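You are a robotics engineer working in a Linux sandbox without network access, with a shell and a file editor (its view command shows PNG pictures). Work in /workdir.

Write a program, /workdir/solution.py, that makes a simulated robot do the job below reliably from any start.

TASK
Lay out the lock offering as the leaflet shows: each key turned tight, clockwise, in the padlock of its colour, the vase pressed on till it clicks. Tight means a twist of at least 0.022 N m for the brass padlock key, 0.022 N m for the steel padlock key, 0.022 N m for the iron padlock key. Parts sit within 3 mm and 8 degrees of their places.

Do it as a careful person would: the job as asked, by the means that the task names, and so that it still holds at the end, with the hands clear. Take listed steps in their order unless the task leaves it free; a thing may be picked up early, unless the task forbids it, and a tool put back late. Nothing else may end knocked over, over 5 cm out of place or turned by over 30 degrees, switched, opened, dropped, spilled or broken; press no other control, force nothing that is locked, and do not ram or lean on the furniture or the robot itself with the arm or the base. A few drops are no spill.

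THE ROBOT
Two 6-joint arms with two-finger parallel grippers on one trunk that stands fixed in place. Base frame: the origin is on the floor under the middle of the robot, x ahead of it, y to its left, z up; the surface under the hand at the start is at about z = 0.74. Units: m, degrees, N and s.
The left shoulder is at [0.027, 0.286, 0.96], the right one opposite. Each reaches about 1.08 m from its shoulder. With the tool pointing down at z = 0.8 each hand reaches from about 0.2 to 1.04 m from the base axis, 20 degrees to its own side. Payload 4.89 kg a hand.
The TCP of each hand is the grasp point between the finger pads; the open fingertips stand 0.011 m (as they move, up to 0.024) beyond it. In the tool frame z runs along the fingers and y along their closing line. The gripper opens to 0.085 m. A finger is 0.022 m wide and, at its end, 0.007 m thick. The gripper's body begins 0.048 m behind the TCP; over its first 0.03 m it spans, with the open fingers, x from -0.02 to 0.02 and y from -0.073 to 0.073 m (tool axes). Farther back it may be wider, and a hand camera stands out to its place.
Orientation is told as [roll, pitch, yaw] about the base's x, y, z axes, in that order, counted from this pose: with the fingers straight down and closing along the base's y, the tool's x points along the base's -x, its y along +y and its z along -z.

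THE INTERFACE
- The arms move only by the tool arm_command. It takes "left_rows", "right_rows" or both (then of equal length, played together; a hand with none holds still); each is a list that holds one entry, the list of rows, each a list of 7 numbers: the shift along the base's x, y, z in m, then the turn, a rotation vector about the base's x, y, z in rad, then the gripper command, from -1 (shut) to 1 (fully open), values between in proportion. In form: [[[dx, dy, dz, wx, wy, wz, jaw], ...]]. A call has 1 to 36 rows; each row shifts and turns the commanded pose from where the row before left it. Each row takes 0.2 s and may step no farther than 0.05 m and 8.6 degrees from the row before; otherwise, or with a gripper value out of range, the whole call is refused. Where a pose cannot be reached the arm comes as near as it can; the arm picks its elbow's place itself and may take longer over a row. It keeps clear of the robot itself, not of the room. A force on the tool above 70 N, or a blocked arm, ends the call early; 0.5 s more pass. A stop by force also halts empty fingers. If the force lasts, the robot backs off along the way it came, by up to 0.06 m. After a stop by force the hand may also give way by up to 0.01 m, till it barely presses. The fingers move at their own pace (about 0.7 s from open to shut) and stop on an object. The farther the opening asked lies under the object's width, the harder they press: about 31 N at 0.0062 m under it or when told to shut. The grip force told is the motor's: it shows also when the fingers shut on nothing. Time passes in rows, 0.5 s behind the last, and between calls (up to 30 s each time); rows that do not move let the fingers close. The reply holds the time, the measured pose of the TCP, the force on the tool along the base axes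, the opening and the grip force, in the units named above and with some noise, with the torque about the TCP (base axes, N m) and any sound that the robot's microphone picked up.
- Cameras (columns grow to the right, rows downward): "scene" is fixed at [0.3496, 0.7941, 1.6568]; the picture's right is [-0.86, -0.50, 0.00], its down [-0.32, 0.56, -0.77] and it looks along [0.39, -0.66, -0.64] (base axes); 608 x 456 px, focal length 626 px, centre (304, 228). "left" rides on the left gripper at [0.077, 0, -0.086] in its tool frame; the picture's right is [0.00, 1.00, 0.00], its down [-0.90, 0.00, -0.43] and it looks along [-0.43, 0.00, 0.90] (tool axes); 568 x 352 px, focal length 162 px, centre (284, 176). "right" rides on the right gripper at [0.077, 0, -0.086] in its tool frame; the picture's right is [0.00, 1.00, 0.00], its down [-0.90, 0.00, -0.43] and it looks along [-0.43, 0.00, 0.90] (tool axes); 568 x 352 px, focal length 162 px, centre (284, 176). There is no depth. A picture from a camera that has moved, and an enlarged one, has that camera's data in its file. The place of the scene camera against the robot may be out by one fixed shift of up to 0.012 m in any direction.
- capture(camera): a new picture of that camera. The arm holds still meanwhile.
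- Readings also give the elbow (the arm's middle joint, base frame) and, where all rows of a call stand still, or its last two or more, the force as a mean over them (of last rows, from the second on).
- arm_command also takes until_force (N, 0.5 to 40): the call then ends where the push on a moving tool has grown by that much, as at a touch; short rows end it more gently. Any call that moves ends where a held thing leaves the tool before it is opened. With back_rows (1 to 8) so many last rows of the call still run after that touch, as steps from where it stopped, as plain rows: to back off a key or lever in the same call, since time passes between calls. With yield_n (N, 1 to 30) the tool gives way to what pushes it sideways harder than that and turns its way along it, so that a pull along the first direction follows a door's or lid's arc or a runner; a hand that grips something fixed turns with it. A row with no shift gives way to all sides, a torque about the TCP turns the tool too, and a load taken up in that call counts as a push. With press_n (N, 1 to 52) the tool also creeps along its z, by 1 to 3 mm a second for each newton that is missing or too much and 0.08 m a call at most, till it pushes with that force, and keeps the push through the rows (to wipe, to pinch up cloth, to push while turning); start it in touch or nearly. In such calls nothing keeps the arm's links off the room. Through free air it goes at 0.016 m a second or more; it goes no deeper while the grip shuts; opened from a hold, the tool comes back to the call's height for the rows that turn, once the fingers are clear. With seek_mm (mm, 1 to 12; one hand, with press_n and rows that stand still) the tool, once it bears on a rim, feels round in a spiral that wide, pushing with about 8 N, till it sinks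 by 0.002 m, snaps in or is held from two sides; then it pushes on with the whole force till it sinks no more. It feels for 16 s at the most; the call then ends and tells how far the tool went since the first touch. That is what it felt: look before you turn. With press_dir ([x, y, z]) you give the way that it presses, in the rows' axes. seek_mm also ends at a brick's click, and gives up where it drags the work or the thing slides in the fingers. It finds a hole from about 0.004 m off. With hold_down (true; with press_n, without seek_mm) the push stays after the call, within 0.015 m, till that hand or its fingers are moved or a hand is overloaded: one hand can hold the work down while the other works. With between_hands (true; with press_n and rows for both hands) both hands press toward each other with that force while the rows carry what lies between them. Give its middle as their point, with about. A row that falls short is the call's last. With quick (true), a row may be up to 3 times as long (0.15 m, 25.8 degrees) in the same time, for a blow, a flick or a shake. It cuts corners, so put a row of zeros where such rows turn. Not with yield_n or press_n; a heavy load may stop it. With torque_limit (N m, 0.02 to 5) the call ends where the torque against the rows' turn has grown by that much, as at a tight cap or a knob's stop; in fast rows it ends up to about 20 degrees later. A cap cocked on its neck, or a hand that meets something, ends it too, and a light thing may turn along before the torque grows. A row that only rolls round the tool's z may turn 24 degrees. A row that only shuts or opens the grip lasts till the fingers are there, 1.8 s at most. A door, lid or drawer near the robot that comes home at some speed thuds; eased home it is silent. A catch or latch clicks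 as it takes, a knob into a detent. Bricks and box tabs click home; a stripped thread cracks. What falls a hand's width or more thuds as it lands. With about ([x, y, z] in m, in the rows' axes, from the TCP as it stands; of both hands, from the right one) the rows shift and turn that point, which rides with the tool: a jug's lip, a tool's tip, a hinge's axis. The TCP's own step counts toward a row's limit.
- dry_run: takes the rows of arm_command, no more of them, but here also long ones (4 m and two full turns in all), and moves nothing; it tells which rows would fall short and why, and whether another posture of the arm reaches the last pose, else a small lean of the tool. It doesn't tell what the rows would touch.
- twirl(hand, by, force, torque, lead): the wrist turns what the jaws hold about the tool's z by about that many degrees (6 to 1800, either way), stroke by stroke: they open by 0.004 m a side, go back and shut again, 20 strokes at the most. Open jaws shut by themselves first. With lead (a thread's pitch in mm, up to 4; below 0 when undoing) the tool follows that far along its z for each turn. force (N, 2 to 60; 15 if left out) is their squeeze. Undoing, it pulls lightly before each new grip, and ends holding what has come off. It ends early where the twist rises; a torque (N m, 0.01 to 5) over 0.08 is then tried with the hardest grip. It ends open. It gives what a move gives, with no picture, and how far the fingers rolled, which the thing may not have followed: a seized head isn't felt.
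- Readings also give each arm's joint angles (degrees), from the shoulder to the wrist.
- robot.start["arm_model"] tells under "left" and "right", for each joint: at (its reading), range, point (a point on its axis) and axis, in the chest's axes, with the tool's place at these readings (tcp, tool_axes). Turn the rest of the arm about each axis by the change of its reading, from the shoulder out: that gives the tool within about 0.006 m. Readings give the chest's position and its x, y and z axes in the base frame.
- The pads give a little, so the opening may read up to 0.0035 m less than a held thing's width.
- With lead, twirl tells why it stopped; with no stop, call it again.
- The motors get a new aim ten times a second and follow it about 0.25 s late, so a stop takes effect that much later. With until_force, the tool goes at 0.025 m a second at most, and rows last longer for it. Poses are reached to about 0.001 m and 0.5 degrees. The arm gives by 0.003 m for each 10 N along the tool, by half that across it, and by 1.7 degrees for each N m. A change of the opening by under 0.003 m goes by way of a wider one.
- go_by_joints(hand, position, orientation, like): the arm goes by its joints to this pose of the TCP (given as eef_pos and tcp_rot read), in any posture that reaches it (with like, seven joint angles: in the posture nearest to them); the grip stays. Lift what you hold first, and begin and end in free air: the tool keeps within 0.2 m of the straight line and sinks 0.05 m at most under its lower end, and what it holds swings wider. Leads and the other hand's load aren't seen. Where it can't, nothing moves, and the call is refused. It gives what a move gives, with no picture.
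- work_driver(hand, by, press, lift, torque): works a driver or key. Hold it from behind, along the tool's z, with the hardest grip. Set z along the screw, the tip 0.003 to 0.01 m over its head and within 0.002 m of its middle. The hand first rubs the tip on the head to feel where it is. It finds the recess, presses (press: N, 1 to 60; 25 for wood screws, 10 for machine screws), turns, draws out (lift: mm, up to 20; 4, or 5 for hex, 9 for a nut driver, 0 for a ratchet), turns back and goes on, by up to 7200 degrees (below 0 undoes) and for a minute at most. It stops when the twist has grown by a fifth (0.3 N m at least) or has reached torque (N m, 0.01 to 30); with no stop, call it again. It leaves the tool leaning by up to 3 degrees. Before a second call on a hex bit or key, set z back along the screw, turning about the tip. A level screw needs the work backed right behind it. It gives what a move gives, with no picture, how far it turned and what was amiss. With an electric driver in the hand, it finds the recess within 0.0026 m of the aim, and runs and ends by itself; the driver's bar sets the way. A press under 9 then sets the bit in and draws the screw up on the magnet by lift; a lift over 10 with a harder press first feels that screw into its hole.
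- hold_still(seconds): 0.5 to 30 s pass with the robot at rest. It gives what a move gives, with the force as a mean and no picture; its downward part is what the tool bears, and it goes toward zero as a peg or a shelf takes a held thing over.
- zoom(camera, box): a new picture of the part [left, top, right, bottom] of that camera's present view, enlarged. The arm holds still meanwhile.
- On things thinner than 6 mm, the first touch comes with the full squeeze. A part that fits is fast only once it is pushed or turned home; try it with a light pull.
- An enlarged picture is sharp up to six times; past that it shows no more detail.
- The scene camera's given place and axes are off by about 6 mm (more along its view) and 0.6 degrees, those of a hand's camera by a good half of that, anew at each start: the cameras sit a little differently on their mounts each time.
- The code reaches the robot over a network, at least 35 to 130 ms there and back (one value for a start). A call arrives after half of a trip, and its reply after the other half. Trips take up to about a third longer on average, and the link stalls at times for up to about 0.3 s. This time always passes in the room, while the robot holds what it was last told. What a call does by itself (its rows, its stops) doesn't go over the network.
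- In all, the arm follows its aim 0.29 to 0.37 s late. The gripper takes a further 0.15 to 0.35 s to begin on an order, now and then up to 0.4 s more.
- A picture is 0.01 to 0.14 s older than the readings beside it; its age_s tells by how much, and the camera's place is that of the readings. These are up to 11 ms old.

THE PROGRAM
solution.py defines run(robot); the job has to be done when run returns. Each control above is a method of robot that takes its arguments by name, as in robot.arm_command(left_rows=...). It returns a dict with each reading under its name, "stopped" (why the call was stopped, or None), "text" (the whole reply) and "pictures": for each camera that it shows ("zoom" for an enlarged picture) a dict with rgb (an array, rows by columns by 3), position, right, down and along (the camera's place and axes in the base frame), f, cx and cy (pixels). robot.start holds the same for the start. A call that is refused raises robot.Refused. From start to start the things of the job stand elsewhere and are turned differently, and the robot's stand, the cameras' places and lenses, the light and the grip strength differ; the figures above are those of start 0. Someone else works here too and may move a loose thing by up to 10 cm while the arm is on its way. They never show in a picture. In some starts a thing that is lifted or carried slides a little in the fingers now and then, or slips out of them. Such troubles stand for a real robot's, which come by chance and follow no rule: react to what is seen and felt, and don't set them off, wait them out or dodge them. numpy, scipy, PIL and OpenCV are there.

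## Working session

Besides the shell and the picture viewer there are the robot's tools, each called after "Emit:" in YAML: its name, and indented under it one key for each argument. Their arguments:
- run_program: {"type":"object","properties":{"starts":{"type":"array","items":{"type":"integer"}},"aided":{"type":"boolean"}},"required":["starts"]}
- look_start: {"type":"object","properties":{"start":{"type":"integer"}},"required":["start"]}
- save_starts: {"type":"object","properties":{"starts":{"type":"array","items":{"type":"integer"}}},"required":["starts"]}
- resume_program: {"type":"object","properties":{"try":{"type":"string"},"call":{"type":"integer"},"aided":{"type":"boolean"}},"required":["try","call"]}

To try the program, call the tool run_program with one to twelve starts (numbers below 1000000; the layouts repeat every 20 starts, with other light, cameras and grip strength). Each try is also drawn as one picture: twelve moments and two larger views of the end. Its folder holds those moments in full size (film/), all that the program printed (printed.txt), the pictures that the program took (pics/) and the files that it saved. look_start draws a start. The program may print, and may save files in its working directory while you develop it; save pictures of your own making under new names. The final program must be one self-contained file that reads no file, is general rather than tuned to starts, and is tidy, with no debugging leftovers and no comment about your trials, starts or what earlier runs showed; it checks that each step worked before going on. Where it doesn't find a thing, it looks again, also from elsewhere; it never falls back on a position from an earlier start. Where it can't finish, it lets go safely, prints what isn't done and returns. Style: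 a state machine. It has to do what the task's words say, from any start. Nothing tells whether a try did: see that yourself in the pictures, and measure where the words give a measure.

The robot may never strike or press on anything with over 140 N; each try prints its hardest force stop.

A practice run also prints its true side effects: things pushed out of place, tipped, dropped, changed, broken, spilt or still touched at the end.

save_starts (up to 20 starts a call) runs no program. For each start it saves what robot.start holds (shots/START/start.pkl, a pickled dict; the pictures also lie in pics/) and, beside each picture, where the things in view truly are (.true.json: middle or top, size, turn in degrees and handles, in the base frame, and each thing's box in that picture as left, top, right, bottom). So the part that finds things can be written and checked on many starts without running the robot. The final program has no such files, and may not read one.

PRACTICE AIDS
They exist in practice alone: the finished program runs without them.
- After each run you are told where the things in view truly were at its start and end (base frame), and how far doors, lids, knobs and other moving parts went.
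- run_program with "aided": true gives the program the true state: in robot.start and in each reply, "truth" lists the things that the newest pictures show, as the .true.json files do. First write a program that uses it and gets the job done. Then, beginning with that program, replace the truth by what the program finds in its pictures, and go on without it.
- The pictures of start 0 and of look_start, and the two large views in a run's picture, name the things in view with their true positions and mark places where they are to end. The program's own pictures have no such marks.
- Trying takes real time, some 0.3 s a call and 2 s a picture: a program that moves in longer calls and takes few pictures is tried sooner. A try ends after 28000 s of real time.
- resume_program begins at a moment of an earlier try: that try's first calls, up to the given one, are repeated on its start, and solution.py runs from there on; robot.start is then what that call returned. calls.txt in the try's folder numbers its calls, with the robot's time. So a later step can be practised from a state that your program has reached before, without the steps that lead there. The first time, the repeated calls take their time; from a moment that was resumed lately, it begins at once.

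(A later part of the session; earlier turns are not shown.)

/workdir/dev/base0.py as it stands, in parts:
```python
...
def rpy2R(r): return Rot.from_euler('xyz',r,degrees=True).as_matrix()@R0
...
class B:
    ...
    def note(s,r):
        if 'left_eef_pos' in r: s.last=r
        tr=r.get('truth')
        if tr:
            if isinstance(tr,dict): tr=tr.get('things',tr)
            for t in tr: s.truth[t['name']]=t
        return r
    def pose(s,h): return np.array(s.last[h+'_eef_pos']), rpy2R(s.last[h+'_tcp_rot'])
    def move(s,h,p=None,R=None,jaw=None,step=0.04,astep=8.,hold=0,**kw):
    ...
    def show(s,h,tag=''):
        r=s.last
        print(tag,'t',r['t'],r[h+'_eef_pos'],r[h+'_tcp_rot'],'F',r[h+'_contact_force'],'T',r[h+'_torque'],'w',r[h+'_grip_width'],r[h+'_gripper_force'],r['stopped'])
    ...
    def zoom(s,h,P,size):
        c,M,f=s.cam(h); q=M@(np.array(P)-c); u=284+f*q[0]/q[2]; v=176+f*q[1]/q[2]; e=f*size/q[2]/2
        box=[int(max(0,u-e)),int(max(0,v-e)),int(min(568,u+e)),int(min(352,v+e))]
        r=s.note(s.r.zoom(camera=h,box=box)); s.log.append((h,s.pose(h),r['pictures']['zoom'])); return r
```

```bash
cd /workdir; cut -c1-700 runs/003_start0/printed.txt | head -48; cat runs/003_start0/calls.txt | cut -c1-200; ls runs/003_start0/pics/*.png
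cat > dev/mont.py <<'E'
import cv2, numpy as np, sys, glob
out=sys.argv[1]; nc=int(sys.argv[2]); sc=float(sys.argv[3]); f=[]
for a in sys.argv[4:]: f+=sorted(glob.glob(a))
ims=[cv2.imread(x) for x in f]
H=max(i.shape[0] for i in ims); W=max(i.shape[1] for i in ims)
o=np.zeros(((len(ims)+nc-1)//nc*H,nc*W,3),np.uint8)
for k,i in enumerate(ims):
    i=i.copy(); cv2.putText(i,f[k].split('/')[-1][:-4],(3,14),0,0.45,(0,255,0),1)
    o[k//nc*H:k//nc*H+i.shape[0],k%nc*W:k%nc*W+i.shape[1]]=i
if sc!=1: o=cv2.resize(o,None,fx=sc,fy=sc,interpolation=cv2.INTER_AREA if sc<1 else cv2.INTER_CUBIC)
cv2.imwrite(out,o)
E
python3 dev/mont.py v/a.png 3 1 'runs/003_start0/pics/0[01][1-9]*.png' 'runs/003_start0/pics/010*.png'
```

```text
<class 'list'> /workdir/runs/003_start0 dict_keys(['stopped', 'text', 't', 'left_eef_pos', 'left_tcp_rot', 'left_contact_force', 'left_torque', 'left_grip_width', 'left_gripper_force', 'left_joint angles', 'left_elbow', 'right_eef_pos', 'right_tcp_rot', 'right_contact_force', 'right_torque', 'right_grip_width', 'right_gripper_force', 'right_joint angles', 'right_elbow', 'chest position', 'chest axes', 'truth', 'pictures', 'arm_model'])
t: 2.3
left_eef_pos: [0.7987, 0.1007, 1.0188]
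left_tcp_rot: [-0.1, -14.9, 0.2]
left_contact_force: [0.2, 0.2, 0.5]
left_torque: [0.03, -0.02, 0.0]
left_grip_width: 0.0851
left_gripper_force: 0.0
left_joint angles: [14.9, 36.7, 0.0, 64.0, 115.1, 93.7, 14.6]
left_elbow: [0.3035, 0.3485, 1.3007]
right_eef_pos: [0.6184, -0.4201, 1.0768]
right_tcp_rot: [0.0, 0.0, 0.0]
right_contact_force: [0.1, -1.2, 0.5]
right_torque: [0.03, -0.03, -0.03]
right_grip_width: 0.0853
right_gripper_force: 0.2
right_joint angles: [-13.9, 7.5, 0.0, 91.7, 99.2, 90.0, -13.9]
right_elbow: [0.1159, -0.4292, 1.382]
left joints allow a turn about the tool's z of: [190.0, -160.0]
chest position: [-0.0001, -0.0, 0.96]
chest axes: [[1.0, -0.0001, 0.0003], [0.0001, 1.0, 0.0], [-0.0003, 0.0, 1.0]] dict_keys(['stopped', 'text', 't', 'left_eef_pos', 'left_tcp_rot', 'left_contact_force', 'left_torque', 'left_grip_width', 'left_gripper_force', 'left_joint angles', 'left_elbow', 'right_eef_pos', 'right_tcp_rot', 'right_contact_force', 'right_torque', 'right_grip_width', 'right_gripper_force', 'right_joint angles', 'right_elbow', "left joints allow a turn about the tool's z of", 'chest position', 'chest axes', 'truth', 'pictures']) dict_keys([]) 1.0577399730682373
taken dict_keys(['stopped', 'text', 'taken', 'truth', 'pictures']) 1.9042377471923828
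[{'name': 'copper lock dish', 'centre': [0.835, -0.035, 0.769], 'size': [0.224, 0.224, 0.041], 'yaw': -90.0, 'tilt': 0, 'foot_top_z': [0.749, 0.79]}, {'name': 'brass padlock', 'centre': [0.918, 0.134, 0.758], 'size': [0.06, 0.04, 0.018], 'yaw': 70.0, 'tilt': 0, 'foot_top_z': [0.749, 0.767]}, {'name': 'steel padlock', 'centre': [0.701, 0.124, 0.757], 'size': [0.06, 0.04, 0.018], 'yaw': -80.0, 'tilt': 26, 'foot_top_z': [0.738, 0.776]}, {'name': 'iron padlock', 'centre': [0.747, 0.222, 0.758], 'size': [0.06, 0.04, 0.018], 'yaw': -75.0, 'tilt': 0, 'foot_top_z': [0.749, 0.767]}, {'name': 'kumkum cup', 'centre': [0.995, -0.28, 0.754], 'size': [0.03, 0.03, 0.027], 'yaw': 68.0, 'tilt': 85, 'foot_top
 t 4.7 [0.8308, -0.0017, 0.9018] [0.1, -0.3, 0.1] F [0.1, -0.5, -0.2] T [0.01, -0.03, -0.01] w 0.0851 0.0 None
 t 6.5 [0.83, -0.0021, 0.9008] [0.1, -0.4, 0.1] F [0.1, -0.2, -1.1] T [-0.02, 0.0, 0.0] w 0.0851 0.1 None
 t 7.4 [0.83, -0.002, 0.9008] [0.1, -0.3, 0.1] F [-0.3, -0.1, 0.6] T [0.01, -0.01, 0.01] w 0.0851 0.1 None
 t 8.2 [0.83, -0.002, 0.9007] [0.1, -0.3, 0.0] F [-1.0, 0.5, 0.8] T [0.03, 0.02, -0.01] w 0.0851 0.1 None
 t 9.3 [0.8583, -0.0152, 0.8915] [0.1, -0.4, 0.1] F [-0.2, -0.5, -0.9] T [0.0, 0.02, -0.01] w 0.0851 0.0 None
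 t 11.3 [0.8603, 0.0522, 1.0004] [-0.1, -19.7, -0.4] F [0.6, -0.2, 0.7] T [0.01, 0.01, -0.01] w 0.0851 0.1 None
1 2.3 s arm_command
2 2.4 s capture
3 4.7 s arm_command
4 6.5 s arm_command
5 7.4 s arm_command
6 8.2 s arm_command
7 9.3 s arm_command
8 9.4 s zoom
9 9.5 s zoom
10 9.6 s zoom
11 9.7 s zoom
12 9.7 s zoom
13 11.3 s arm_command
14 11.4 s capture
15 11.5 s zoom
16 11.6 s zoom
17 11.7 s zoom
18 11.8 s zoom
runs/003_start0/pics/000_left.png
runs/003_start0/pics/000_right.png
runs/003_start0/pics/000_scene.png
runs/003_start0/pics/002_left.png
runs/003_start0/pics/009_zoom.png
runs/003_start0/pics/010_zoom.png
runs/003_start0/pics/011_zoom.png
runs/003_start0/pics/012_zoom.png
runs/003_start0/pics/013_zoom.png
runs/003_start0/pics/015_left.png
runs/003_start0/pics/016_zoom.png
runs/003_start0/pics/018_zoom.png
runs/003_start0/pics/019_zoom.png
runs/003_start0/pics/020_zoom.png
```

View /workdir/v/a.png

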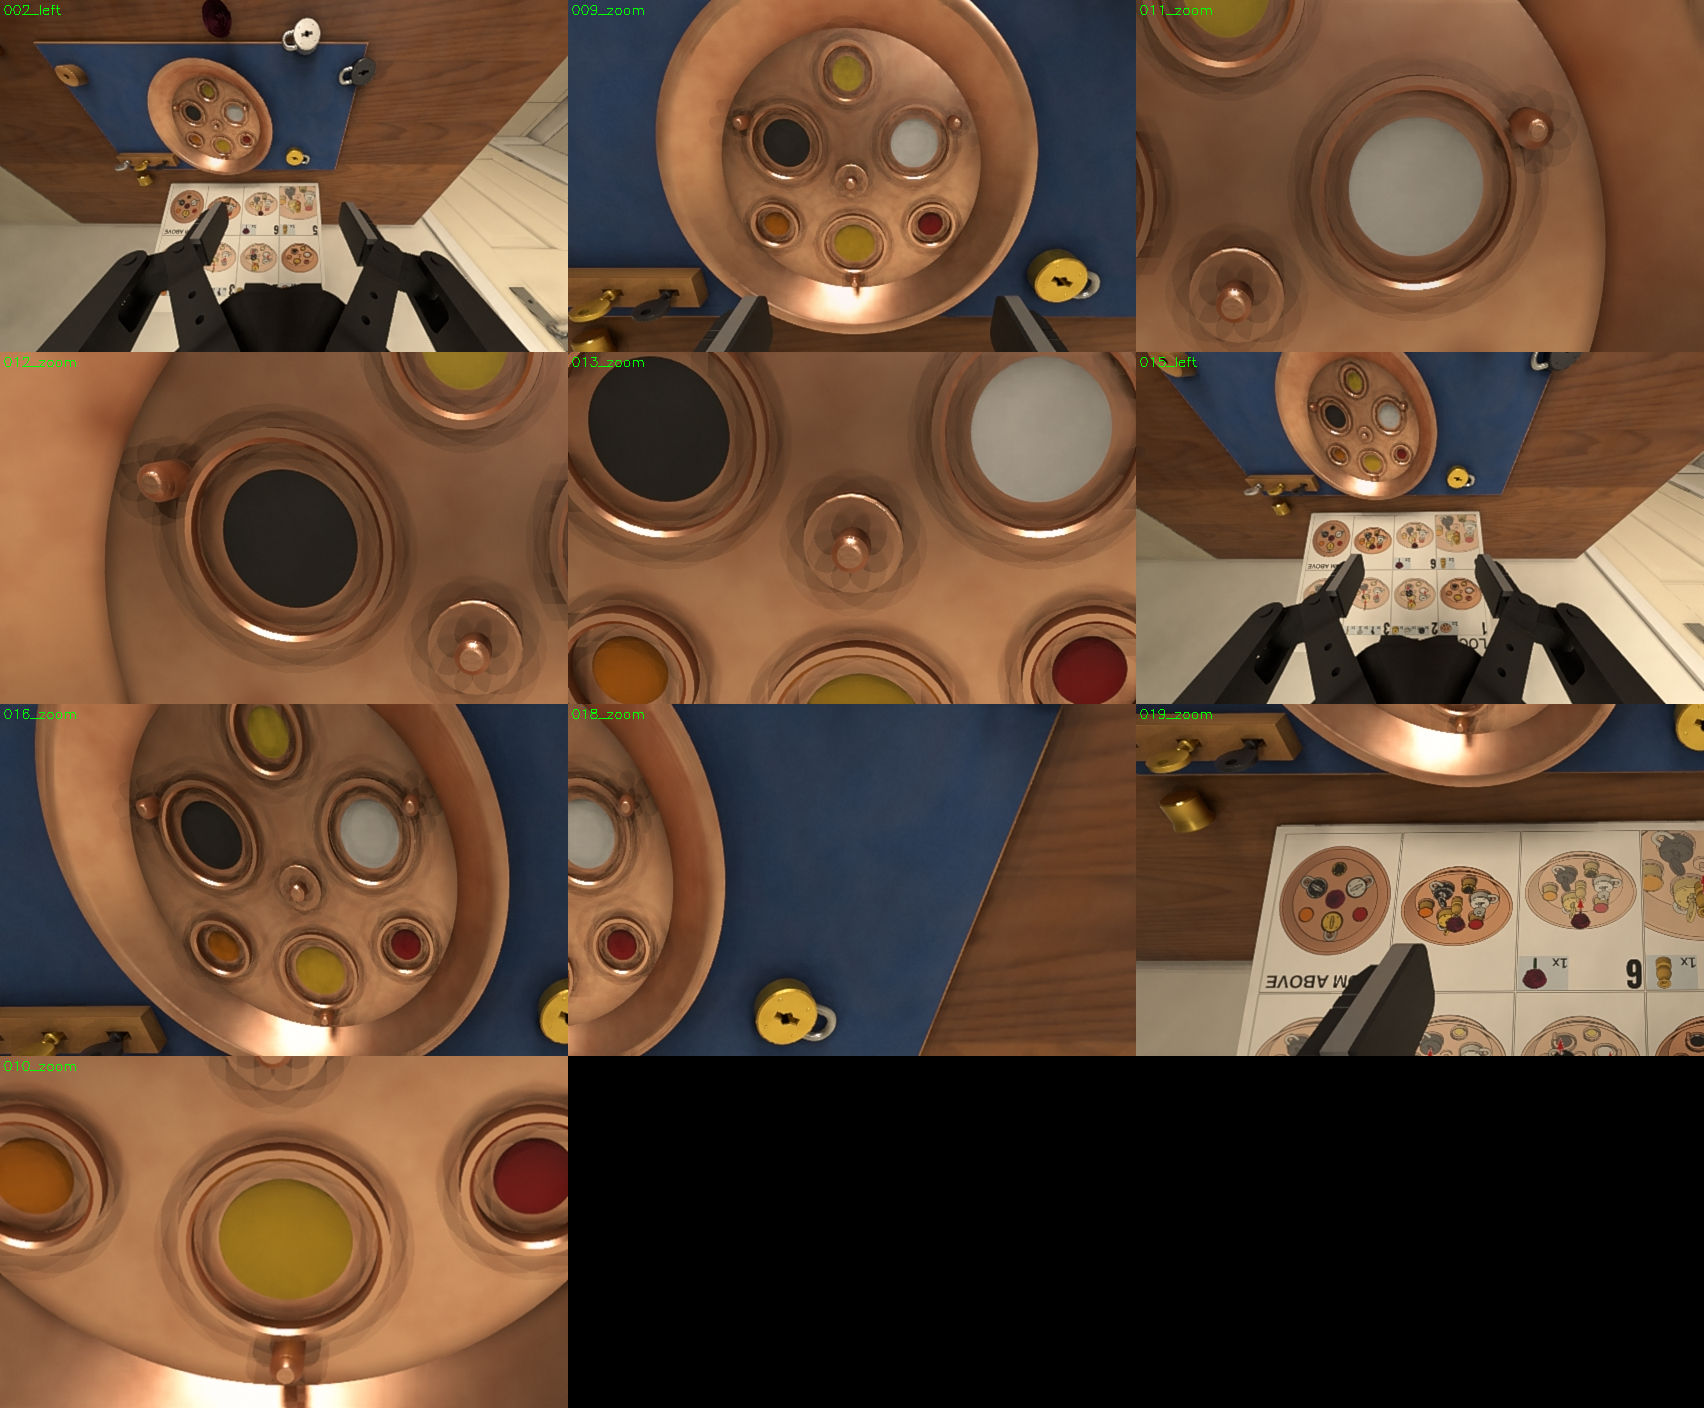

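```bash
cd /workdir; cat dev/base0.py - > solution.py <<'E'
def run(robot):
    b=B(robot)
    h='right'
    b.move(h,[0.70,-0.25,1.05],rpy2R([0,-10,0]))
    b.move(h,[0.93,-0.10,1.02],rpy2R([0,-35,0]),hold=3); b.show(h)
    def L(u,v):  # u along leaflet (left->right), v up
        return np.array([1.113+v*0.55,-0.012-u,0.873+v*0.83])
    b.note(robot.capture(camera=h))
    b.zoom(h,L(0.15,-0.075),0.10)
    b.zoom(h,L(0.05,-0.075),0.10)
    b.move(h,[0.95,-0.06,1.12],rpy2R([0,-35,0]),hold=3); b.show(h)
    b.note(robot.capture(camera=h))
    b.zoom(h,L(0.15,0.045),0.14)
    b.zoom(h,L(0.05,0.045),0.14)
    b.zoom(h,L(-0.05,0.045),0.14)
    b.zoom(h,L(-0.15,-0.06),0.14)
    b.zoom(h,L(-0.05,-0.06),0.14)
E
```

```text
(no output)
```

Emit:
run_program:
  starts: [0]

```text
start 0: the program ran to its end; ended at 7 s after 12 calls; force stops 0; side effects: none; picture: runs/004_start0/film.png
truly, at the start (base frame, m): copper lock dish middle [0.835, -0.035, 0.769], turned -90.0 degrees; brass padlock middle [0.918, 0.134, 0.758], turned 70.0 degrees; steel padlock middle [0.701, 0.124, 0.757], turned -80.0 degrees; iron padlock middle [0.747, 0.222, 0.758], turned -75.0 degrees; kumkum cup middle [0.995, -0.28, 0.754], turned 68.0 degrees; turmeric cup middle [0.604, -0.13, 0.754], turned -28.0 degrees; rice cup middle [0.709, -0.384, 0.754], turned 26.0 degrees; pink rose middle [0.681, 0.011, 0.766], turned 67.0 degrees; brass padlock key middle [0.927, -0.23, 0.775], turned -90.0 degrees; steel padlock key middle [0.927, -0.275, 0.775], turned -90.0 degrees; iron padlock key middle [0.927, -0.185, 0.775], turned -90.0 degrees; brass bud vase middle [0.619, -0.196, 0.761], turned 20.0 degrees
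truly, at the end (base frame, m): copper lock dish middle [0.835, -0.035, 0.769], turned -90.0 degrees; brass padlock middle [0.918, 0.134, 0.758], turned 70.0 degrees; steel padlock middle [0.701, 0.124, 0.757], turned -80.0 degrees; iron padlock middle [0.747, 0.222, 0.758], turned -75.0 degrees; kumkum cup middle [0.995, -0.28, 0.754], turned 68.0 degrees; turmeric cup middle [0.604, -0.13, 0.754], turned -28.0 degrees; rice cup middle [0.709, -0.384, 0.754], turned 26.0 degrees; pink rose middle [0.681, 0.011, 0.766], turned 67.0 degrees; brass padlock key middle [0.927, -0.23, 0.775], turned -90.0 degrees; steel padlock key middle [0.927, -0.275, 0.775], turned -90.0 degrees; iron padlock key middle [0.927, -0.185, 0.775], turned -90.0 degrees; brass bud vase middle [0.619, -0.196, 0.761], turned 20.0 degrees; lock offering leaflet middle [1.113, -0.012, 0.873], turned -90.0 degrees; blue felt board middle [0.835, -0.035, 0.754], turned -90.0 degrees
 t 4.5 [0.9287, -0.0985, 1.0193] [0.1, -35.2, 0.2] F [-0.5, -0.2, 0.1] T [0.0, 0.01, 0.01] w 0.0853 0.1 None
 t 6.6 [0.9508, -0.0604, 1.1207] [0.1, -35.2, 0.2] F [0.1, 0.1, -0.5] T [0.02, -0.02, 0.0] w 0.0853 0.1 None
```

```bash
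cd /workdir; python3 dev/mont.py v/a.png 3 1 'runs/004_start0/pics/00[1-9]*.png' 'runs/004_start0/pics/01*.png'; python3 -c "
import cv2
a=cv2.imread('v/a.png'); cv2.imwrite('v/a.png',a[::-1,::-1])"
```

```text
(no output)
```

View /workdir/v/a.png

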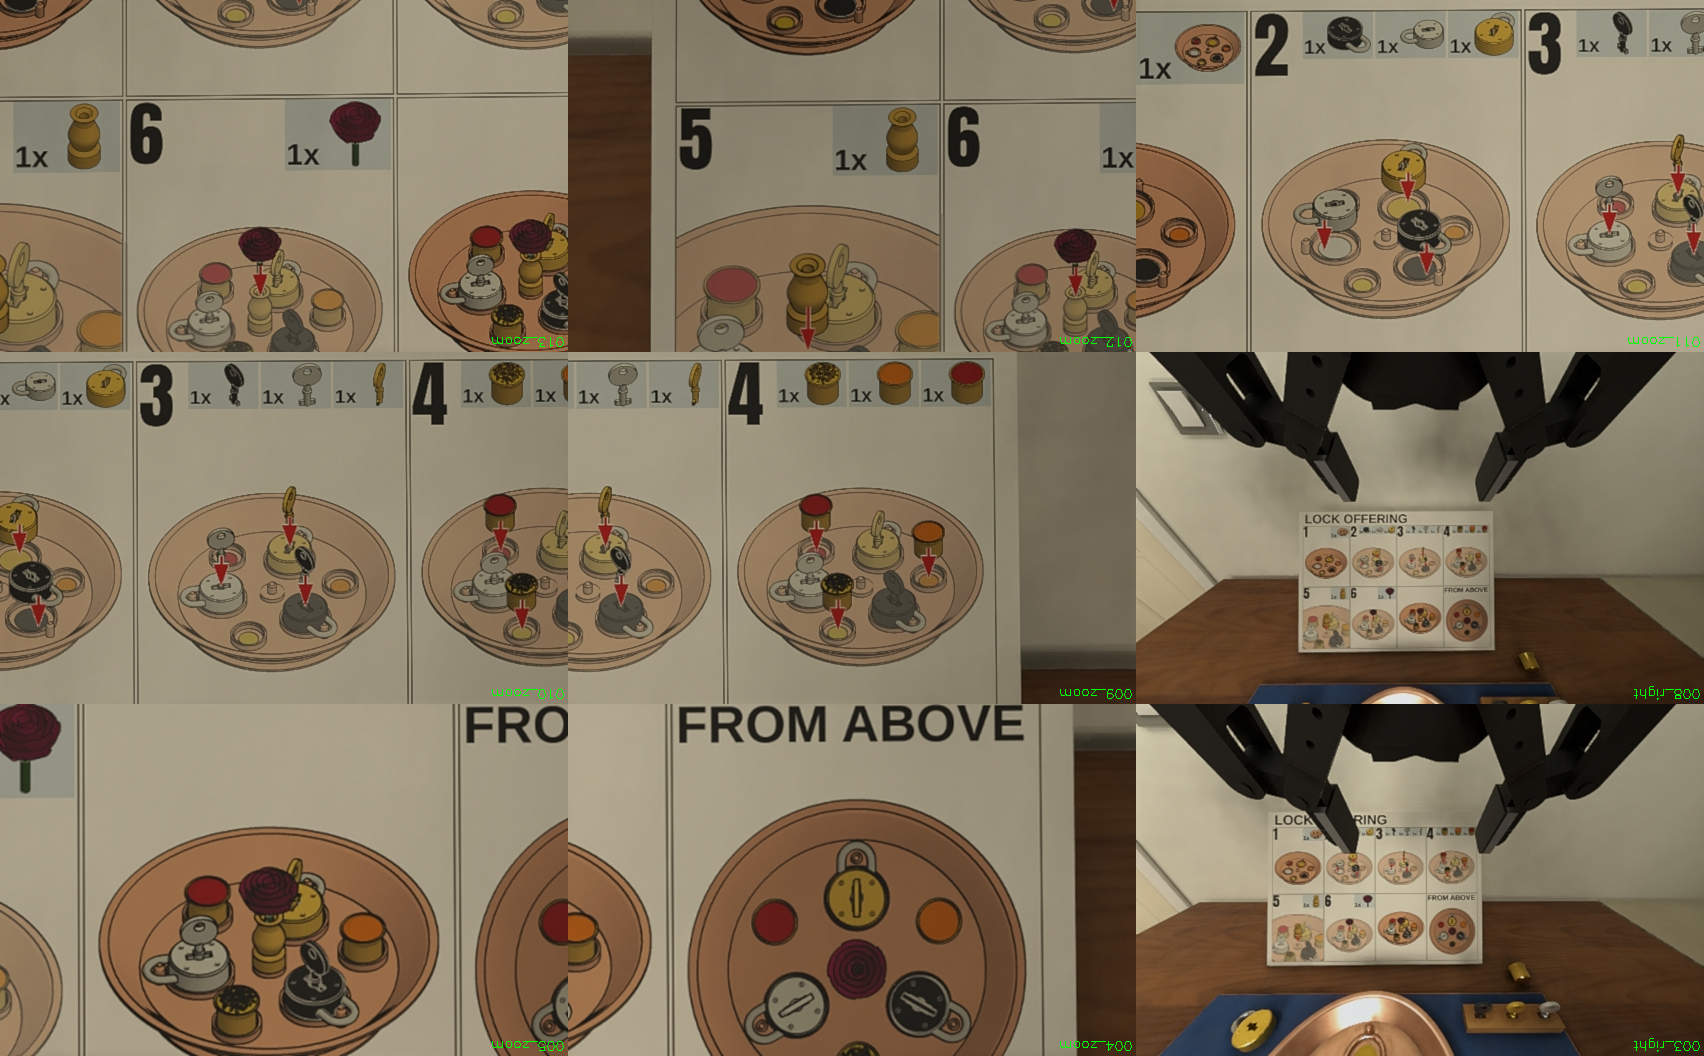

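```bash
cd /workdir; cat dev/base0.py - > solution.py <<'E'
def run(robot):
    b=B(robot); h='left'
    sc=robot.start['pictures']['scene']; C=sc['position']; M=np.array([sc['right'],sc['down'],sc['along']])
    P=np.array([0.70,0.22,1.02])
    out=[]
    def zs(Pc,size):
        q=M@(Pc-C); u=304+sc['f']*q[0]/q[2]; v=228+sc['f']*q[1]/q[2]; e=sc['f']*size/q[2]/2
        r=robot.zoom(camera='scene',box=[int(u-e),int(v-e),int(u+e),int(v+e)]); out.append((b.pose(h),b.last[h+'_grip_width'],r['pictures']['zoom']))
    a=(P-C)/np.linalg.norm(P-C); rt=np.cross(a,[0,0,1]); rt/=np.linalg.norm(rt); dn=np.cross(a,rt)
    R=np.array([np.cross(-a,dn),-a,dn]).T
    b.move(h,P,R,hold=4); b.show(h); zs(P-0.08*dn,0.26)
    b.move(h,jaw=-1,hold=8); b.show(h); zs(P-0.04*dn,0.15)
    R=np.array([-a,np.cross(dn,-a),dn]).T
    b.move(h,P,R,jaw=1,hold=8); b.show(h); zs(P-0.08*dn,0.26)
    for j in (1,0.1,-0.3,-0.6,-0.8,-1):
        b.move(h,jaw=j,hold=6); b.show(h,j); zs(P-0.03*dn,0.13)
    pickle.dump(out,open('out.pkl','wb'))
E
```

```text
(no output)
```

Emit:
run_program:
  starts: [0]
  aided: true

```text
start 0: the program ran to its end; ended at 26 s after 18 calls; force stops 0; side effects: none; picture: runs/005_start0/film.png
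truly, at the start (base frame, m): copper lock dish middle [0.835, -0.035, 0.769], turned -90.0 degrees; brass padlock middle [0.918, 0.134, 0.758], turned 70.0 degrees; steel padlock middle [0.701, 0.124, 0.757], turned -80.0 degrees; iron padlock middle [0.747, 0.222, 0.758], turned -75.0 degrees; kumkum cup middle [0.995, -0.28, 0.754], turned 68.0 degrees; turmeric cup middle [0.604, -0.13, 0.754], turned -28.0 degrees; rice cup middle [0.709, -0.384, 0.754], turned 26.0 degrees; pink rose middle [0.681, 0.011, 0.766], turned 67.0 degrees; brass padlock key middle [0.927, -0.23, 0.775], turned -90.0 degrees; steel padlock key middle [0.927, -0.275, 0.775], turned -90.0 degrees; iron padlock key middle [0.927, -0.185, 0.775], turned -90.0 degrees; brass bud vase middle [0.619, -0.196, 0.761], turned 20.0 degrees
truly, at the end (base frame, m): copper lock dish middle [0.835, -0.035, 0.769], turned -90.0 degrees; brass padlock middle [0.918, 0.134, 0.758], turned 70.0 degrees; steel padlock middle [0.701, 0.124, 0.757], turned -80.0 degrees; iron padlock middle [0.747, 0.222, 0.758], turned -75.0 degrees; kumkum cup middle [0.995, -0.28, 0.754], turned 68.0 degrees; turmeric cup middle [0.604, -0.13, 0.754], turned -28.0 degrees; rice cup middle [0.709, -0.384, 0.754], turned 26.0 degrees; pink rose middle [0.681, 0.011, 0.766], turned 67.0 degrees; brass padlock key middle [0.927, -0.23, 0.775], turned -90.0 degrees; steel padlock key middle [0.927, -0.275, 0.775], turned -90.0 degrees; brass bud vase middle [0.619, -0.196, 0.761], turned 20.0 degrees; blue felt board middle [0.835, -0.035, 0.754], turned -90.0 degrees
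 t 2.9 [0.699, 0.2195, 1.0192] [43.4, 0.0, 31.4] F [0.4, 0.3, 0.1] T [-0.01, -0.01, 0.01] w 0.0851 0.0 None
 t 6.4 [0.699, 0.2195, 1.0193] [43.4, 0.0, 31.4] F [-0.4, 0.0, -0.9] T [-0.04, 0.0, -0.01] w 0.0 24.7 None
 t 11.2 [0.7008, 0.2199, 1.0207] [0.4, 43.5, -58.4] F [-0.3, 0.0, -0.4] T [0.02, -0.02, 0.0] w 0.0851 0.2 None
1 t 13.4 [0.7008, 0.2199, 1.0207] [0.4, 43.5, -58.4] F [0.6, -1.3, -0.1] T [0.0, 0.0, -0.01] w 0.0851 0.1 None
0.1 t 16.2 [0.7008, 0.2199, 1.0207] [0.4, 43.5, -58.4] F [0.3, -0.8, -0.4] T [0.02, 0.03, -0.04] w 0.0473 0.2 None
-0.3 t 18.8 [0.7008, 0.2199, 1.0207] [0.4, 43.5, -58.4] F [-0.1, 0.0, 0.1] T [0.0, -0.02, -0.02] w 0.0301 0.1 None
-0.6 t 21.3 [0.7008, 0.2199, 1.0207] [0.4, 43.5, -58.4] F [-0.1, 0.9, 0.3] T [0.02, 0.0, 0.0] w 0.0171 0.1 None
-0.8 t 23.7 [0.7008, 0.2199, 1.0207] [0.4, 43.5, -58.4] F [-0.8, -0.2, 0.1] T [-0.01, 0.03, 0.02] w 0.0084 0.0 None
-1 t 26.1 [0.7008, 0.2199, 1.0207] [0.4, 43.5, -58.4] F [-0.6, 0.5, 0.2] T [0.01, 0.0, -0.02] w 0.0 22.7 None
```

```bash
cd /workdir; cat > dev/hg.py <<'E'
import pickle, numpy as np, cv2
out=pickle.load(open('runs/005_start0/out.pkl','rb'))
ims=[]
for k,((p,R),w,z) in enumerate(out):
    im=z['rgb'][:,:,::-1].copy(); im=(255*(im/255.)**0.55).astype(np.uint8)
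    M=np.array([z['right'],z['down'],z['along']])
    def pr(t):
        q=M@(p+R@np.array(t)-z['position']); return (int(z['cx']+z['f']*q[0]/q[2]),int(z['cy']+z['f']*q[1]/q[2]))
    ax=0 if k<2 else 1
    for u in np.arange(-0.12,0.121,0.02):
        for v in np.arange(-0.22,0.041,0.02):
            t=[0,0,v]; t[ax]=u
            cv2.circle(im,pr(t),2 if abs(u)+abs(v)>1e-6 else 4,(0,255,0) if abs(u)>1e-6 and abs(v)>1e-6 else (0,0,255),-1)
    cv2.putText(im,str(w),(3,14),0,0.5,(0,255,255),1); ims.append(im)
cv2.imwrite('v/a.png', np.vstack([np.hstack(ims[r*3:r*3+3]) for r in range(3)]))
E
python3 dev/hg.py
```

```text
(no output)
```

View /workdir/v/a.png

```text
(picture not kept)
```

```bash
cd /workdir
cat > dev/base1.py <<'E'
import numpy as np, pickle, time, os, cv2
from scipy.spatial.transform import Rotation as Rot
R0=np.diag([-1.,1,-1]); Z=np.array([0,0,1.])
def rpy2R(r): return Rot.from_euler('xyz',r,degrees=True).as_matrix()@R0
def rot(axis,deg): return Rot.from_rotvec(np.radians(deg)*np.asarray(axis,float)).as_matrix()
def Rz(a): return rot(Z,a)
def tool(yaw,lean=0): return Rz(yaw)@rot([0,1,0],-lean)@R0
def tip(w): return 0.0243-(0.057-np.sqrt(.057**2-(w/2-.005)**2))
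def J(w): return float(np.clip(w/0.0425-1,-1,1))
def split(R):
    z=R[:,2]; ax=np.cross(-Z,z); s=np.linalg.norm(ax); t=ax/s*np.arctan2(s,-z[2]) if s>1e-9 else np.zeros(3)
    Y=Rot.from_rotvec(-t).as_matrix()@R@R0
    return t,np.degrees(np.arctan2(Y[1,0],Y[0,0]))
def join(t,y): return Rot.from_rotvec(t).as_matrix()@Rz(y)@R0
def ik(h,p,R):
    s=1 if h=='left' else -1
    W=np.array(p)-0.242*R[:,2]-[0.06,0.42*s,0.96]; r=np.hypot(*W[:2])
    th=np.arctan2(W[1],W[0])+np.arcsin(s*0.134/r); n=np.array([-np.sin(th),np.cos(th),0]); e=np.array([np.cos(th),np.sin(th),0])
    a=np.cross(R[:,2],n); a/=np.linalg.norm(a); V=W-0.1*a; d=np.hypot(V@e,V[2])
    roll=np.degrees(np.arctan2(np.cross(a,-R[:,0])@-R[:,2],a@-R[:,0]))
    return d,roll,np.degrees(th)
class B:
    def __init__(s,robot):
        s.r=robot; s.last=robot.start; s.jaw={'left':1.,'right':1.}; s.truth={}; s.views=[]
        s.note(robot.start); s.cmd={h:s.pose(h) for h in s.jaw}
        s.f=robot.start['pictures']['left']['f'] if 'left' in robot.start['pictures'] else 162.2
    def note(s,r):
        if 'left_eef_pos' in r: s.last=r
        for t in r.get('truth') or []: s.truth[t['name']]=t
        return r
    def pose(s,h): return np.array(s.last[h+'_eef_pos']), rpy2R(s.last[h+'_tcp_rot'])
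    def move(s,h,p=None,R=None,jaw=None,step=0.04,astep=8.,hold=2,**kw):
        p0,Ra=s.cmd[h]
        p=p0 if p is None else np.array(p,float); R=Ra if R is None else R
        if jaw is not None: s.jaw[h]=jaw
        t0,y0=split(Ra); t1,y1=split(R); d0,r0,h0=ik(h,p0,Ra); d1,r1,h1=ik(h,p,R)
        if d1>0.812 or abs(r1)>172: print('!! reach',h,p,d1,r1)
        want=r1+h1-r0-h0; y1=y0+want+(y1-y0-want+180)%360-180
        n=max(1,int(np.ceil(max(np.linalg.norm(p-p0)/step,(abs(y1-y0)+np.degrees(np.linalg.norm(t1-t0)))/astep))))
        Rs=[join(t0+(t1-t0)*k/n,y0+(y1-y0)*k/n) for k in range(n+1)]
        rows=[[*((p-p0)/n),*Rot.from_matrix(Rs[k+1]@Rs[k].T).as_rotvec(),s.jaw[h]] for k in range(n)]+[[0]*6+[s.jaw[h]]]*hold
        s.cmd[h]=(p,R)
        while rows:
            r=s.note(s.r.arm_command(**{h+'_rows':[[list(map(float,x)) for x in rows[:36]]]},**kw)); rows=rows[36:]
            if r['stopped']: s.cmd[h]=s.pose(h); break
        return r
    def show(s,h,tag=''):
        r=s.last; p,R=s.pose(h); c=s.cmd[h]
        print(tag,'t',r['t'],r[h+'_eef_pos'],r[h+'_tcp_rot'],'err',np.round((p-c[0])*1e3,1),'F',r[h+'_contact_force'],'T',r[h+'_torque'],'w',r[h+'_grip_width'],r[h+'_gripper_force'],r['stopped'],{k:v for k,v in r.items() if 'sound' in k or 'hear' in k})
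    def cam(s,h):
        p,R=s.pose(h); a=np.array([-.4303,0,.9027]); d=np.array([-.9027,0,-.4303])
        return p+R@[.077,0,-.086], np.array([R[:,1],R@d,R@a]), s.f
    def zoom(s,h,P,size,tag=''):
        c,M,f=s.cam(h); q=M@(np.array(P)-c); u=284+f*q[0]/q[2]; v=176+f*q[1]/q[2]; e=f*size/q[2]/2
        box=[int(max(0,u-e)),int(max(0,v-e)),int(min(568,u+e)),int(min(352,v+e))]
        r=s.note(s.r.zoom(camera=h,box=box)); s.views.append(dict(r['pictures']['zoom'],hand=h,pose=s.pose(h),tag=tag,w=s.last[h+'_grip_width'])); return r
    def save(s): pickle.dump(s.views,open('views.pkl','wb'))
    def T(s,n): return np.array(s.truth[n]['centre'])
E
cat dev/base1.py - > solution.py <<'E'
def run(robot):
    b=B(robot); D=b.T('copper lock dish'); print(D)
    def view(h,P,yaw,lean,dist,size,tag,back=0.0):
        R=tool(yaw,lean); p=np.array(P)-dist*R[:,2]-back*R[:,0]
        b.move(h,p,R,hold=3); b.show(h,tag); b.zoom(h,P,size,tag)
    h='right'
    b.move('left',[0.5,0.45,1.0])
    for yaw,lean in ((0,0),(90,0),(-90,0),(160,0),(-150,0),(0,20),(60,30)):
        view(h,D,yaw,lean,0.11,0.17,'dish',0.04 if lean==0 else 0)
    view(h,D+[0,0,.01],30,30,0.11,0.05,'peg')
    b.zoom(h,D+[.048,0,0],0.06,'seat'); b.zoom(h,D+[-.024,-.042,0],0.06,'seat'); b.zoom(h,D+[-.063,0,0],0.05,'seat')
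    b.move(h,b.cmd[h][0]+[0,0,.06])
    for n in ('brass padlock key','brass bud vase','kumkum cup','rice cup','pink rose'):
        P=b.T(n)
        for yaw,lean in ((0,0),(0,30),(90,30)):
            b.move(h,[*b.cmd[h][0][:2],0.9])
            view(h,P,yaw,lean,0.085,0.06,n,0.04 if lean==0 else 0)
    b.move(h,[0.5,-0.45,1.0],tool(0)); h='left'
    P=b.T('brass padlock')
    for yaw,lean in ((0,0),(0,30),(-90,30)):
        view(h,P,yaw,lean,0.085,0.07,'brass padlock',0.04 if lean==0 else 0)
    b.save()
E
```

```text
(no output)
```

Emit:
run_program:
  starts: [9]
  aided: true

```text
start 9: the program ran to its end; ended at 138 s after 74 calls; force stops 0; side effects: none; picture: runs/006_start9/film.png
truly, at the start (base frame, m): copper lock dish middle [0.635, 0.015, 0.769], turned -90.0 degrees; brass padlock middle [0.753, 0.241, 0.758], turned 105.0 degrees; steel padlock middle [0.662, 0.264, 0.758], turned 166.0 degrees; iron padlock middle [0.56, 0.215, 0.758], turned 116.0 degrees; kumkum cup middle [0.528, -0.273, 0.754], turned 3.0 degrees; turmeric cup middle [0.668, -0.16, 0.763], turned -14.0 degrees; rice cup middle [0.491, 0.095, 0.754], turned 179.0 degrees; pink rose middle [0.453, -0.191, 0.766], turned 13.0 degrees; brass padlock key middle [0.727, -0.18, 0.775], turned -90.0 degrees; steel padlock key middle [0.727, -0.225, 0.775], turned -90.0 degrees; iron padlock key middle [0.727, -0.135, 0.775], turned -90.0 degrees; brass bud vase middle [0.465, -0.085, 0.761], turned -108.0 degrees; blue felt board middle [0.635, 0.015, 0.754], turned -90.0 degrees
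truly, at the end (base frame, m): copper lock dish middle [0.635, 0.015, 0.769], turned -90.0 degrees; brass padlock middle [0.753, 0.241, 0.758], turned 105.0 degrees; steel padlock middle [0.662, 0.264, 0.758], turned 166.0 degrees; iron padlock middle [0.56, 0.215, 0.758], turned 116.0 degrees; kumkum cup middle [0.528, -0.273, 0.754], turned 3.0 degrees; turmeric cup middle [0.668, -0.16, 0.763], turned -14.0 degrees; rice cup middle [0.491, 0.095, 0.754], turned 179.0 degrees; pink rose middle [0.453, -0.191, 0.766], turned 13.0 degrees; brass padlock key middle [0.727, -0.18, 0.775], turned -90.0 degrees; steel padlock key middle [0.727, -0.225, 0.775], turned -90.0 degrees; iron padlock key middle [0.727, -0.135, 0.775], turned -90.0 degrees; brass bud vase middle [0.465, -0.085, 0.761], turned -108.0 degrees; lock offering leaflet middle [0.902, 0.103, 0.873], turned -87.0 degrees; blue felt board middle [0.635, 0.015, 0.754], turned -90.0 degrees
.03] w 0.0853 0.0 None {}
brass padlock key t 54.0 [0.685, -0.1796, 0.8491] [0.3, -30.2, -0.2] err [0.5 0.4 0.5] F [0.1, -0.3, -0.2] T [-0.02, 0.0, 0.0] w 0.0853 0.0 None {}
brass padlock key t 60.2 [0.7278, -0.2233, 0.8497] [0.1, -30.0, 90.0] err [ 0.8 -0.8  1.1] F [-0.4, -0.1, 0.5] T [0.01, 0.01, 0.01] w 0.0853 0.0 None {}
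brass bud vase t 66.0 [0.5071, -0.0847, 0.8459] [0.0, -0.1, -0.3] err [ 2.1  0.3 -0.1] F [0.5, 0.2, 0.1] T [0.02, 0.02, 0.03] w 0.0853 0.1 None {}
brass bud vase t 69.7 [0.4227, -0.0848, 0.8367] [0.2, -30.0, -0.3] err [0.2 0.2 2.1] F [-0.9, -0.2, -0.2] T [-0.01, 0.0, -0.02] w 0.0853 0.0 None {}
brass bud vase t 75.9 [0.4655, -0.1272, 0.8377] [0.5, -30.0, 89.4] err [0.5 0.3 3.1] F [0.3, 0.3, -0.3] T [0.03, 0.01, 0.01] w 0.0853 0.1 None {}
kumkum cup t 81.9 [0.5702, -0.2731, 0.8406] [0.0, 0.0, -0.2] err [ 2.2 -0.1  1.6] F [-0.1, -0.5, 0.1] T [-0.05, 0.02, 0.02] w 0.0853 0.0 None {}
kumkum cup t 85.5 [0.4881, -0.2729, 0.8289] [0.1, -29.9, -0.2] err [2.6 0.1 1.3] F [-0.5, -0.2, 0.2] T [0.02, -0.03, 0.0] w 0.0853 0.0 None {}
kumkum cup t 91.7 [0.5304, -0.3152, 0.8292] [0.0, -30.0, 89.7] err [2.4 0.3 1.6] F [0.2, -0.7, -0.2] T [0.02, -0.01, 0.01] w 0.0853 0.0 None {}
rice cup t 97.6 [0.5328, 0.0955, 0.8409] [0.2, 0.1, -0.3] err [1.8 0.5 1.9] F [-0.1, -0.1, -0.4] T [0.01, -0.01, 0.0] w 0.0853 0.1 None {}
rice cup t 101.2 [0.4503, 0.0947, 0.8262] [0.2, -29.9, -0.4] err [ 1.8 -0.3 -1.4] F [0.0, 0.1, 0.2] T [-0.03, -0.03, -0.02] w 0.0853 0.0 None {}
rice cup t 107.5 [0.4927, 0.0539, 0.8273] [0.3, -30.2, 89.5] err [ 1.7  1.4 -0.3] F [0.2, -0.8, 0.0] T [0.01, -0.02, -0.04] w 0.0853 0.0 None {}
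pink rose t 113.3 [0.4949, -0.1901, 0.8502] [-0.1, -0.2, -0.3] err [ 1.9  0.9 -0.8] F [-0.1, 0.9, 0.4] T [-0.01, 0.0, 0.01] w 0.0853 0.1 None {}
pink rose t 116.9 [0.4126, -0.191, 0.8401] [0.1, -29.8, -0.3] err [2.1 0.  0.5] F [-0.7, 0.6, 1.1] T [-0.03, 0.01, 0.0] w 0.0853 0.1 None {}
pink rose t 123.2 [0.4546, -0.2322, 0.8381] [0.0, -30.1, 89.9] err [ 1.6  1.3 -1.5] F [0.0, 0.3, 0.5] T [0.01, 0.02, 0.01] w 0.0853 0.0 None {}
brass padlock t 130.6 [0.7942, 0.2419, 0.8431] [0.0, 0.0, 0.0] err [1.2 0.9 0.1] F [-0.1, -0.6, 0.5] T [-0.06, 0.01, 0.01] w 0.0851 0.0 None {}
brass padlock t 132.8 [0.7109, 0.2409, 0.8316] [0.1, -30.0, 0.0] err [ 0.4 -0.1 -0. ] F [0.2, 0.8, 1.0] T [-0.04, -0.01, 0.02] w 0.0851 0.1 None {}
brass padlock t 137.5 [0.7531, 0.2841, 0.8325] [0.0, -30.0, -89.9] err [0.1 0.6 0.9] F [0.3, -0.5, -0.3] T [0.01, 0.03, -0.02] w 0.0851 0.1 None {}
```

```bash
cd /workdir; python3 - <<'E'
import pickle, numpy as np, cv2
from scipy.spatial.transform import Rotation as Rot
V=pickle.load(open('runs/006_start9/views.pkl','rb'))
for k,v in enumerate(V[::2]):
    p,R=v['pose']; M=np.array([v['right'],v['down'],v['along']])
    print(v['hand'],v['tag'],np.round(R.T@(v['position']-p)*1e3,1),np.round(Rot.from_matrix(M@R).as_euler('zyx',degrees=True),2),v['f'],v['age_s'])
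ims=[v['rgb'][::-1,::-1,::-1] for v in V[7:]]
ims+=[np.zeros_like(ims[0])]*2
cv2.imwrite('v/a.png', np.vstack([np.hstack(ims[r*3+1:r*3+4]) for r in range(4)]))
cv2.imwrite('v/b.png', np.vstack([np.hstack((ims[13:22]+[ims[0],V[0]['rgb'][::-1,::-1,::-1],V[6]['rgb'][::-1,::-1,::-1]])[r*3:r*3+3]) for r in range(4)]))
E
```

```text
right dish [ 76.3   1.6 -86.1] [-9.014e+01  3.000e-02  2.545e+01] 393.7 0.114
right dish [ 78.3   0.1 -85.9] [-9.014e+01 -2.000e-02  2.549e+01] 396.5 0.097
right dish [ 77.9  -1.1 -85.8] [-9.016e+01  5.000e-02  2.554e+01] 399.2 0.109
right dish [ 75.5   0.4 -85.4] [-9.018e+01  8.000e-02  2.548e+01] 435.8 0.107
right seat [ 76.    1.5 -85.3] [-9.015e+01  3.000e-02  2.547e+01] 1463.8 0.086
right seat [ 76.    1.5 -85.3] [-9.015e+01  2.000e-02  2.547e+01] 1189.4 0.105
right brass padlock key [ 76.3   1.1 -86. ] [-9.012e+01 -1.000e-02  2.542e+01] 1097.9 0.113
right brass bud vase [ 76.4   1.7 -85.7] [-9.014e+01 -1.000e-02  2.541e+01] 984.3 0.098
right brass bud vase [ 75.5  -0.2 -85.2] [-90.17   0.1   25.52] 1119.4 0.09
right kumkum cup [ 76.5   1.6 -85.8] [-9.011e+01  5.000e-02  2.546e+01] 1097.9 0.107
right rice cup [ 76.5   1.4 -85.9] [-9.016e+01 -5.000e-02  2.543e+01] 1001.6 0.113
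right rice cup [ 75.8  -0.4 -85.5] [-9.010e+01 -1.000e-02  2.547e+01] 1097.9 0.088
right pink rose [ 76.2   1.4 -85.8] [-9.011e+01  2.000e-02  2.547e+01] 1097.9 0.115
left brass padlock [ 77.2   0.4 -85.7] [-9.013e+01 -1.000e-02  2.544e+01] 865.0 0.106
left brass padlock [ 77.4  -0.5 -85.8] [-9.011e+01  8.000e-02  2.546e+01] 951.5 0.11
```

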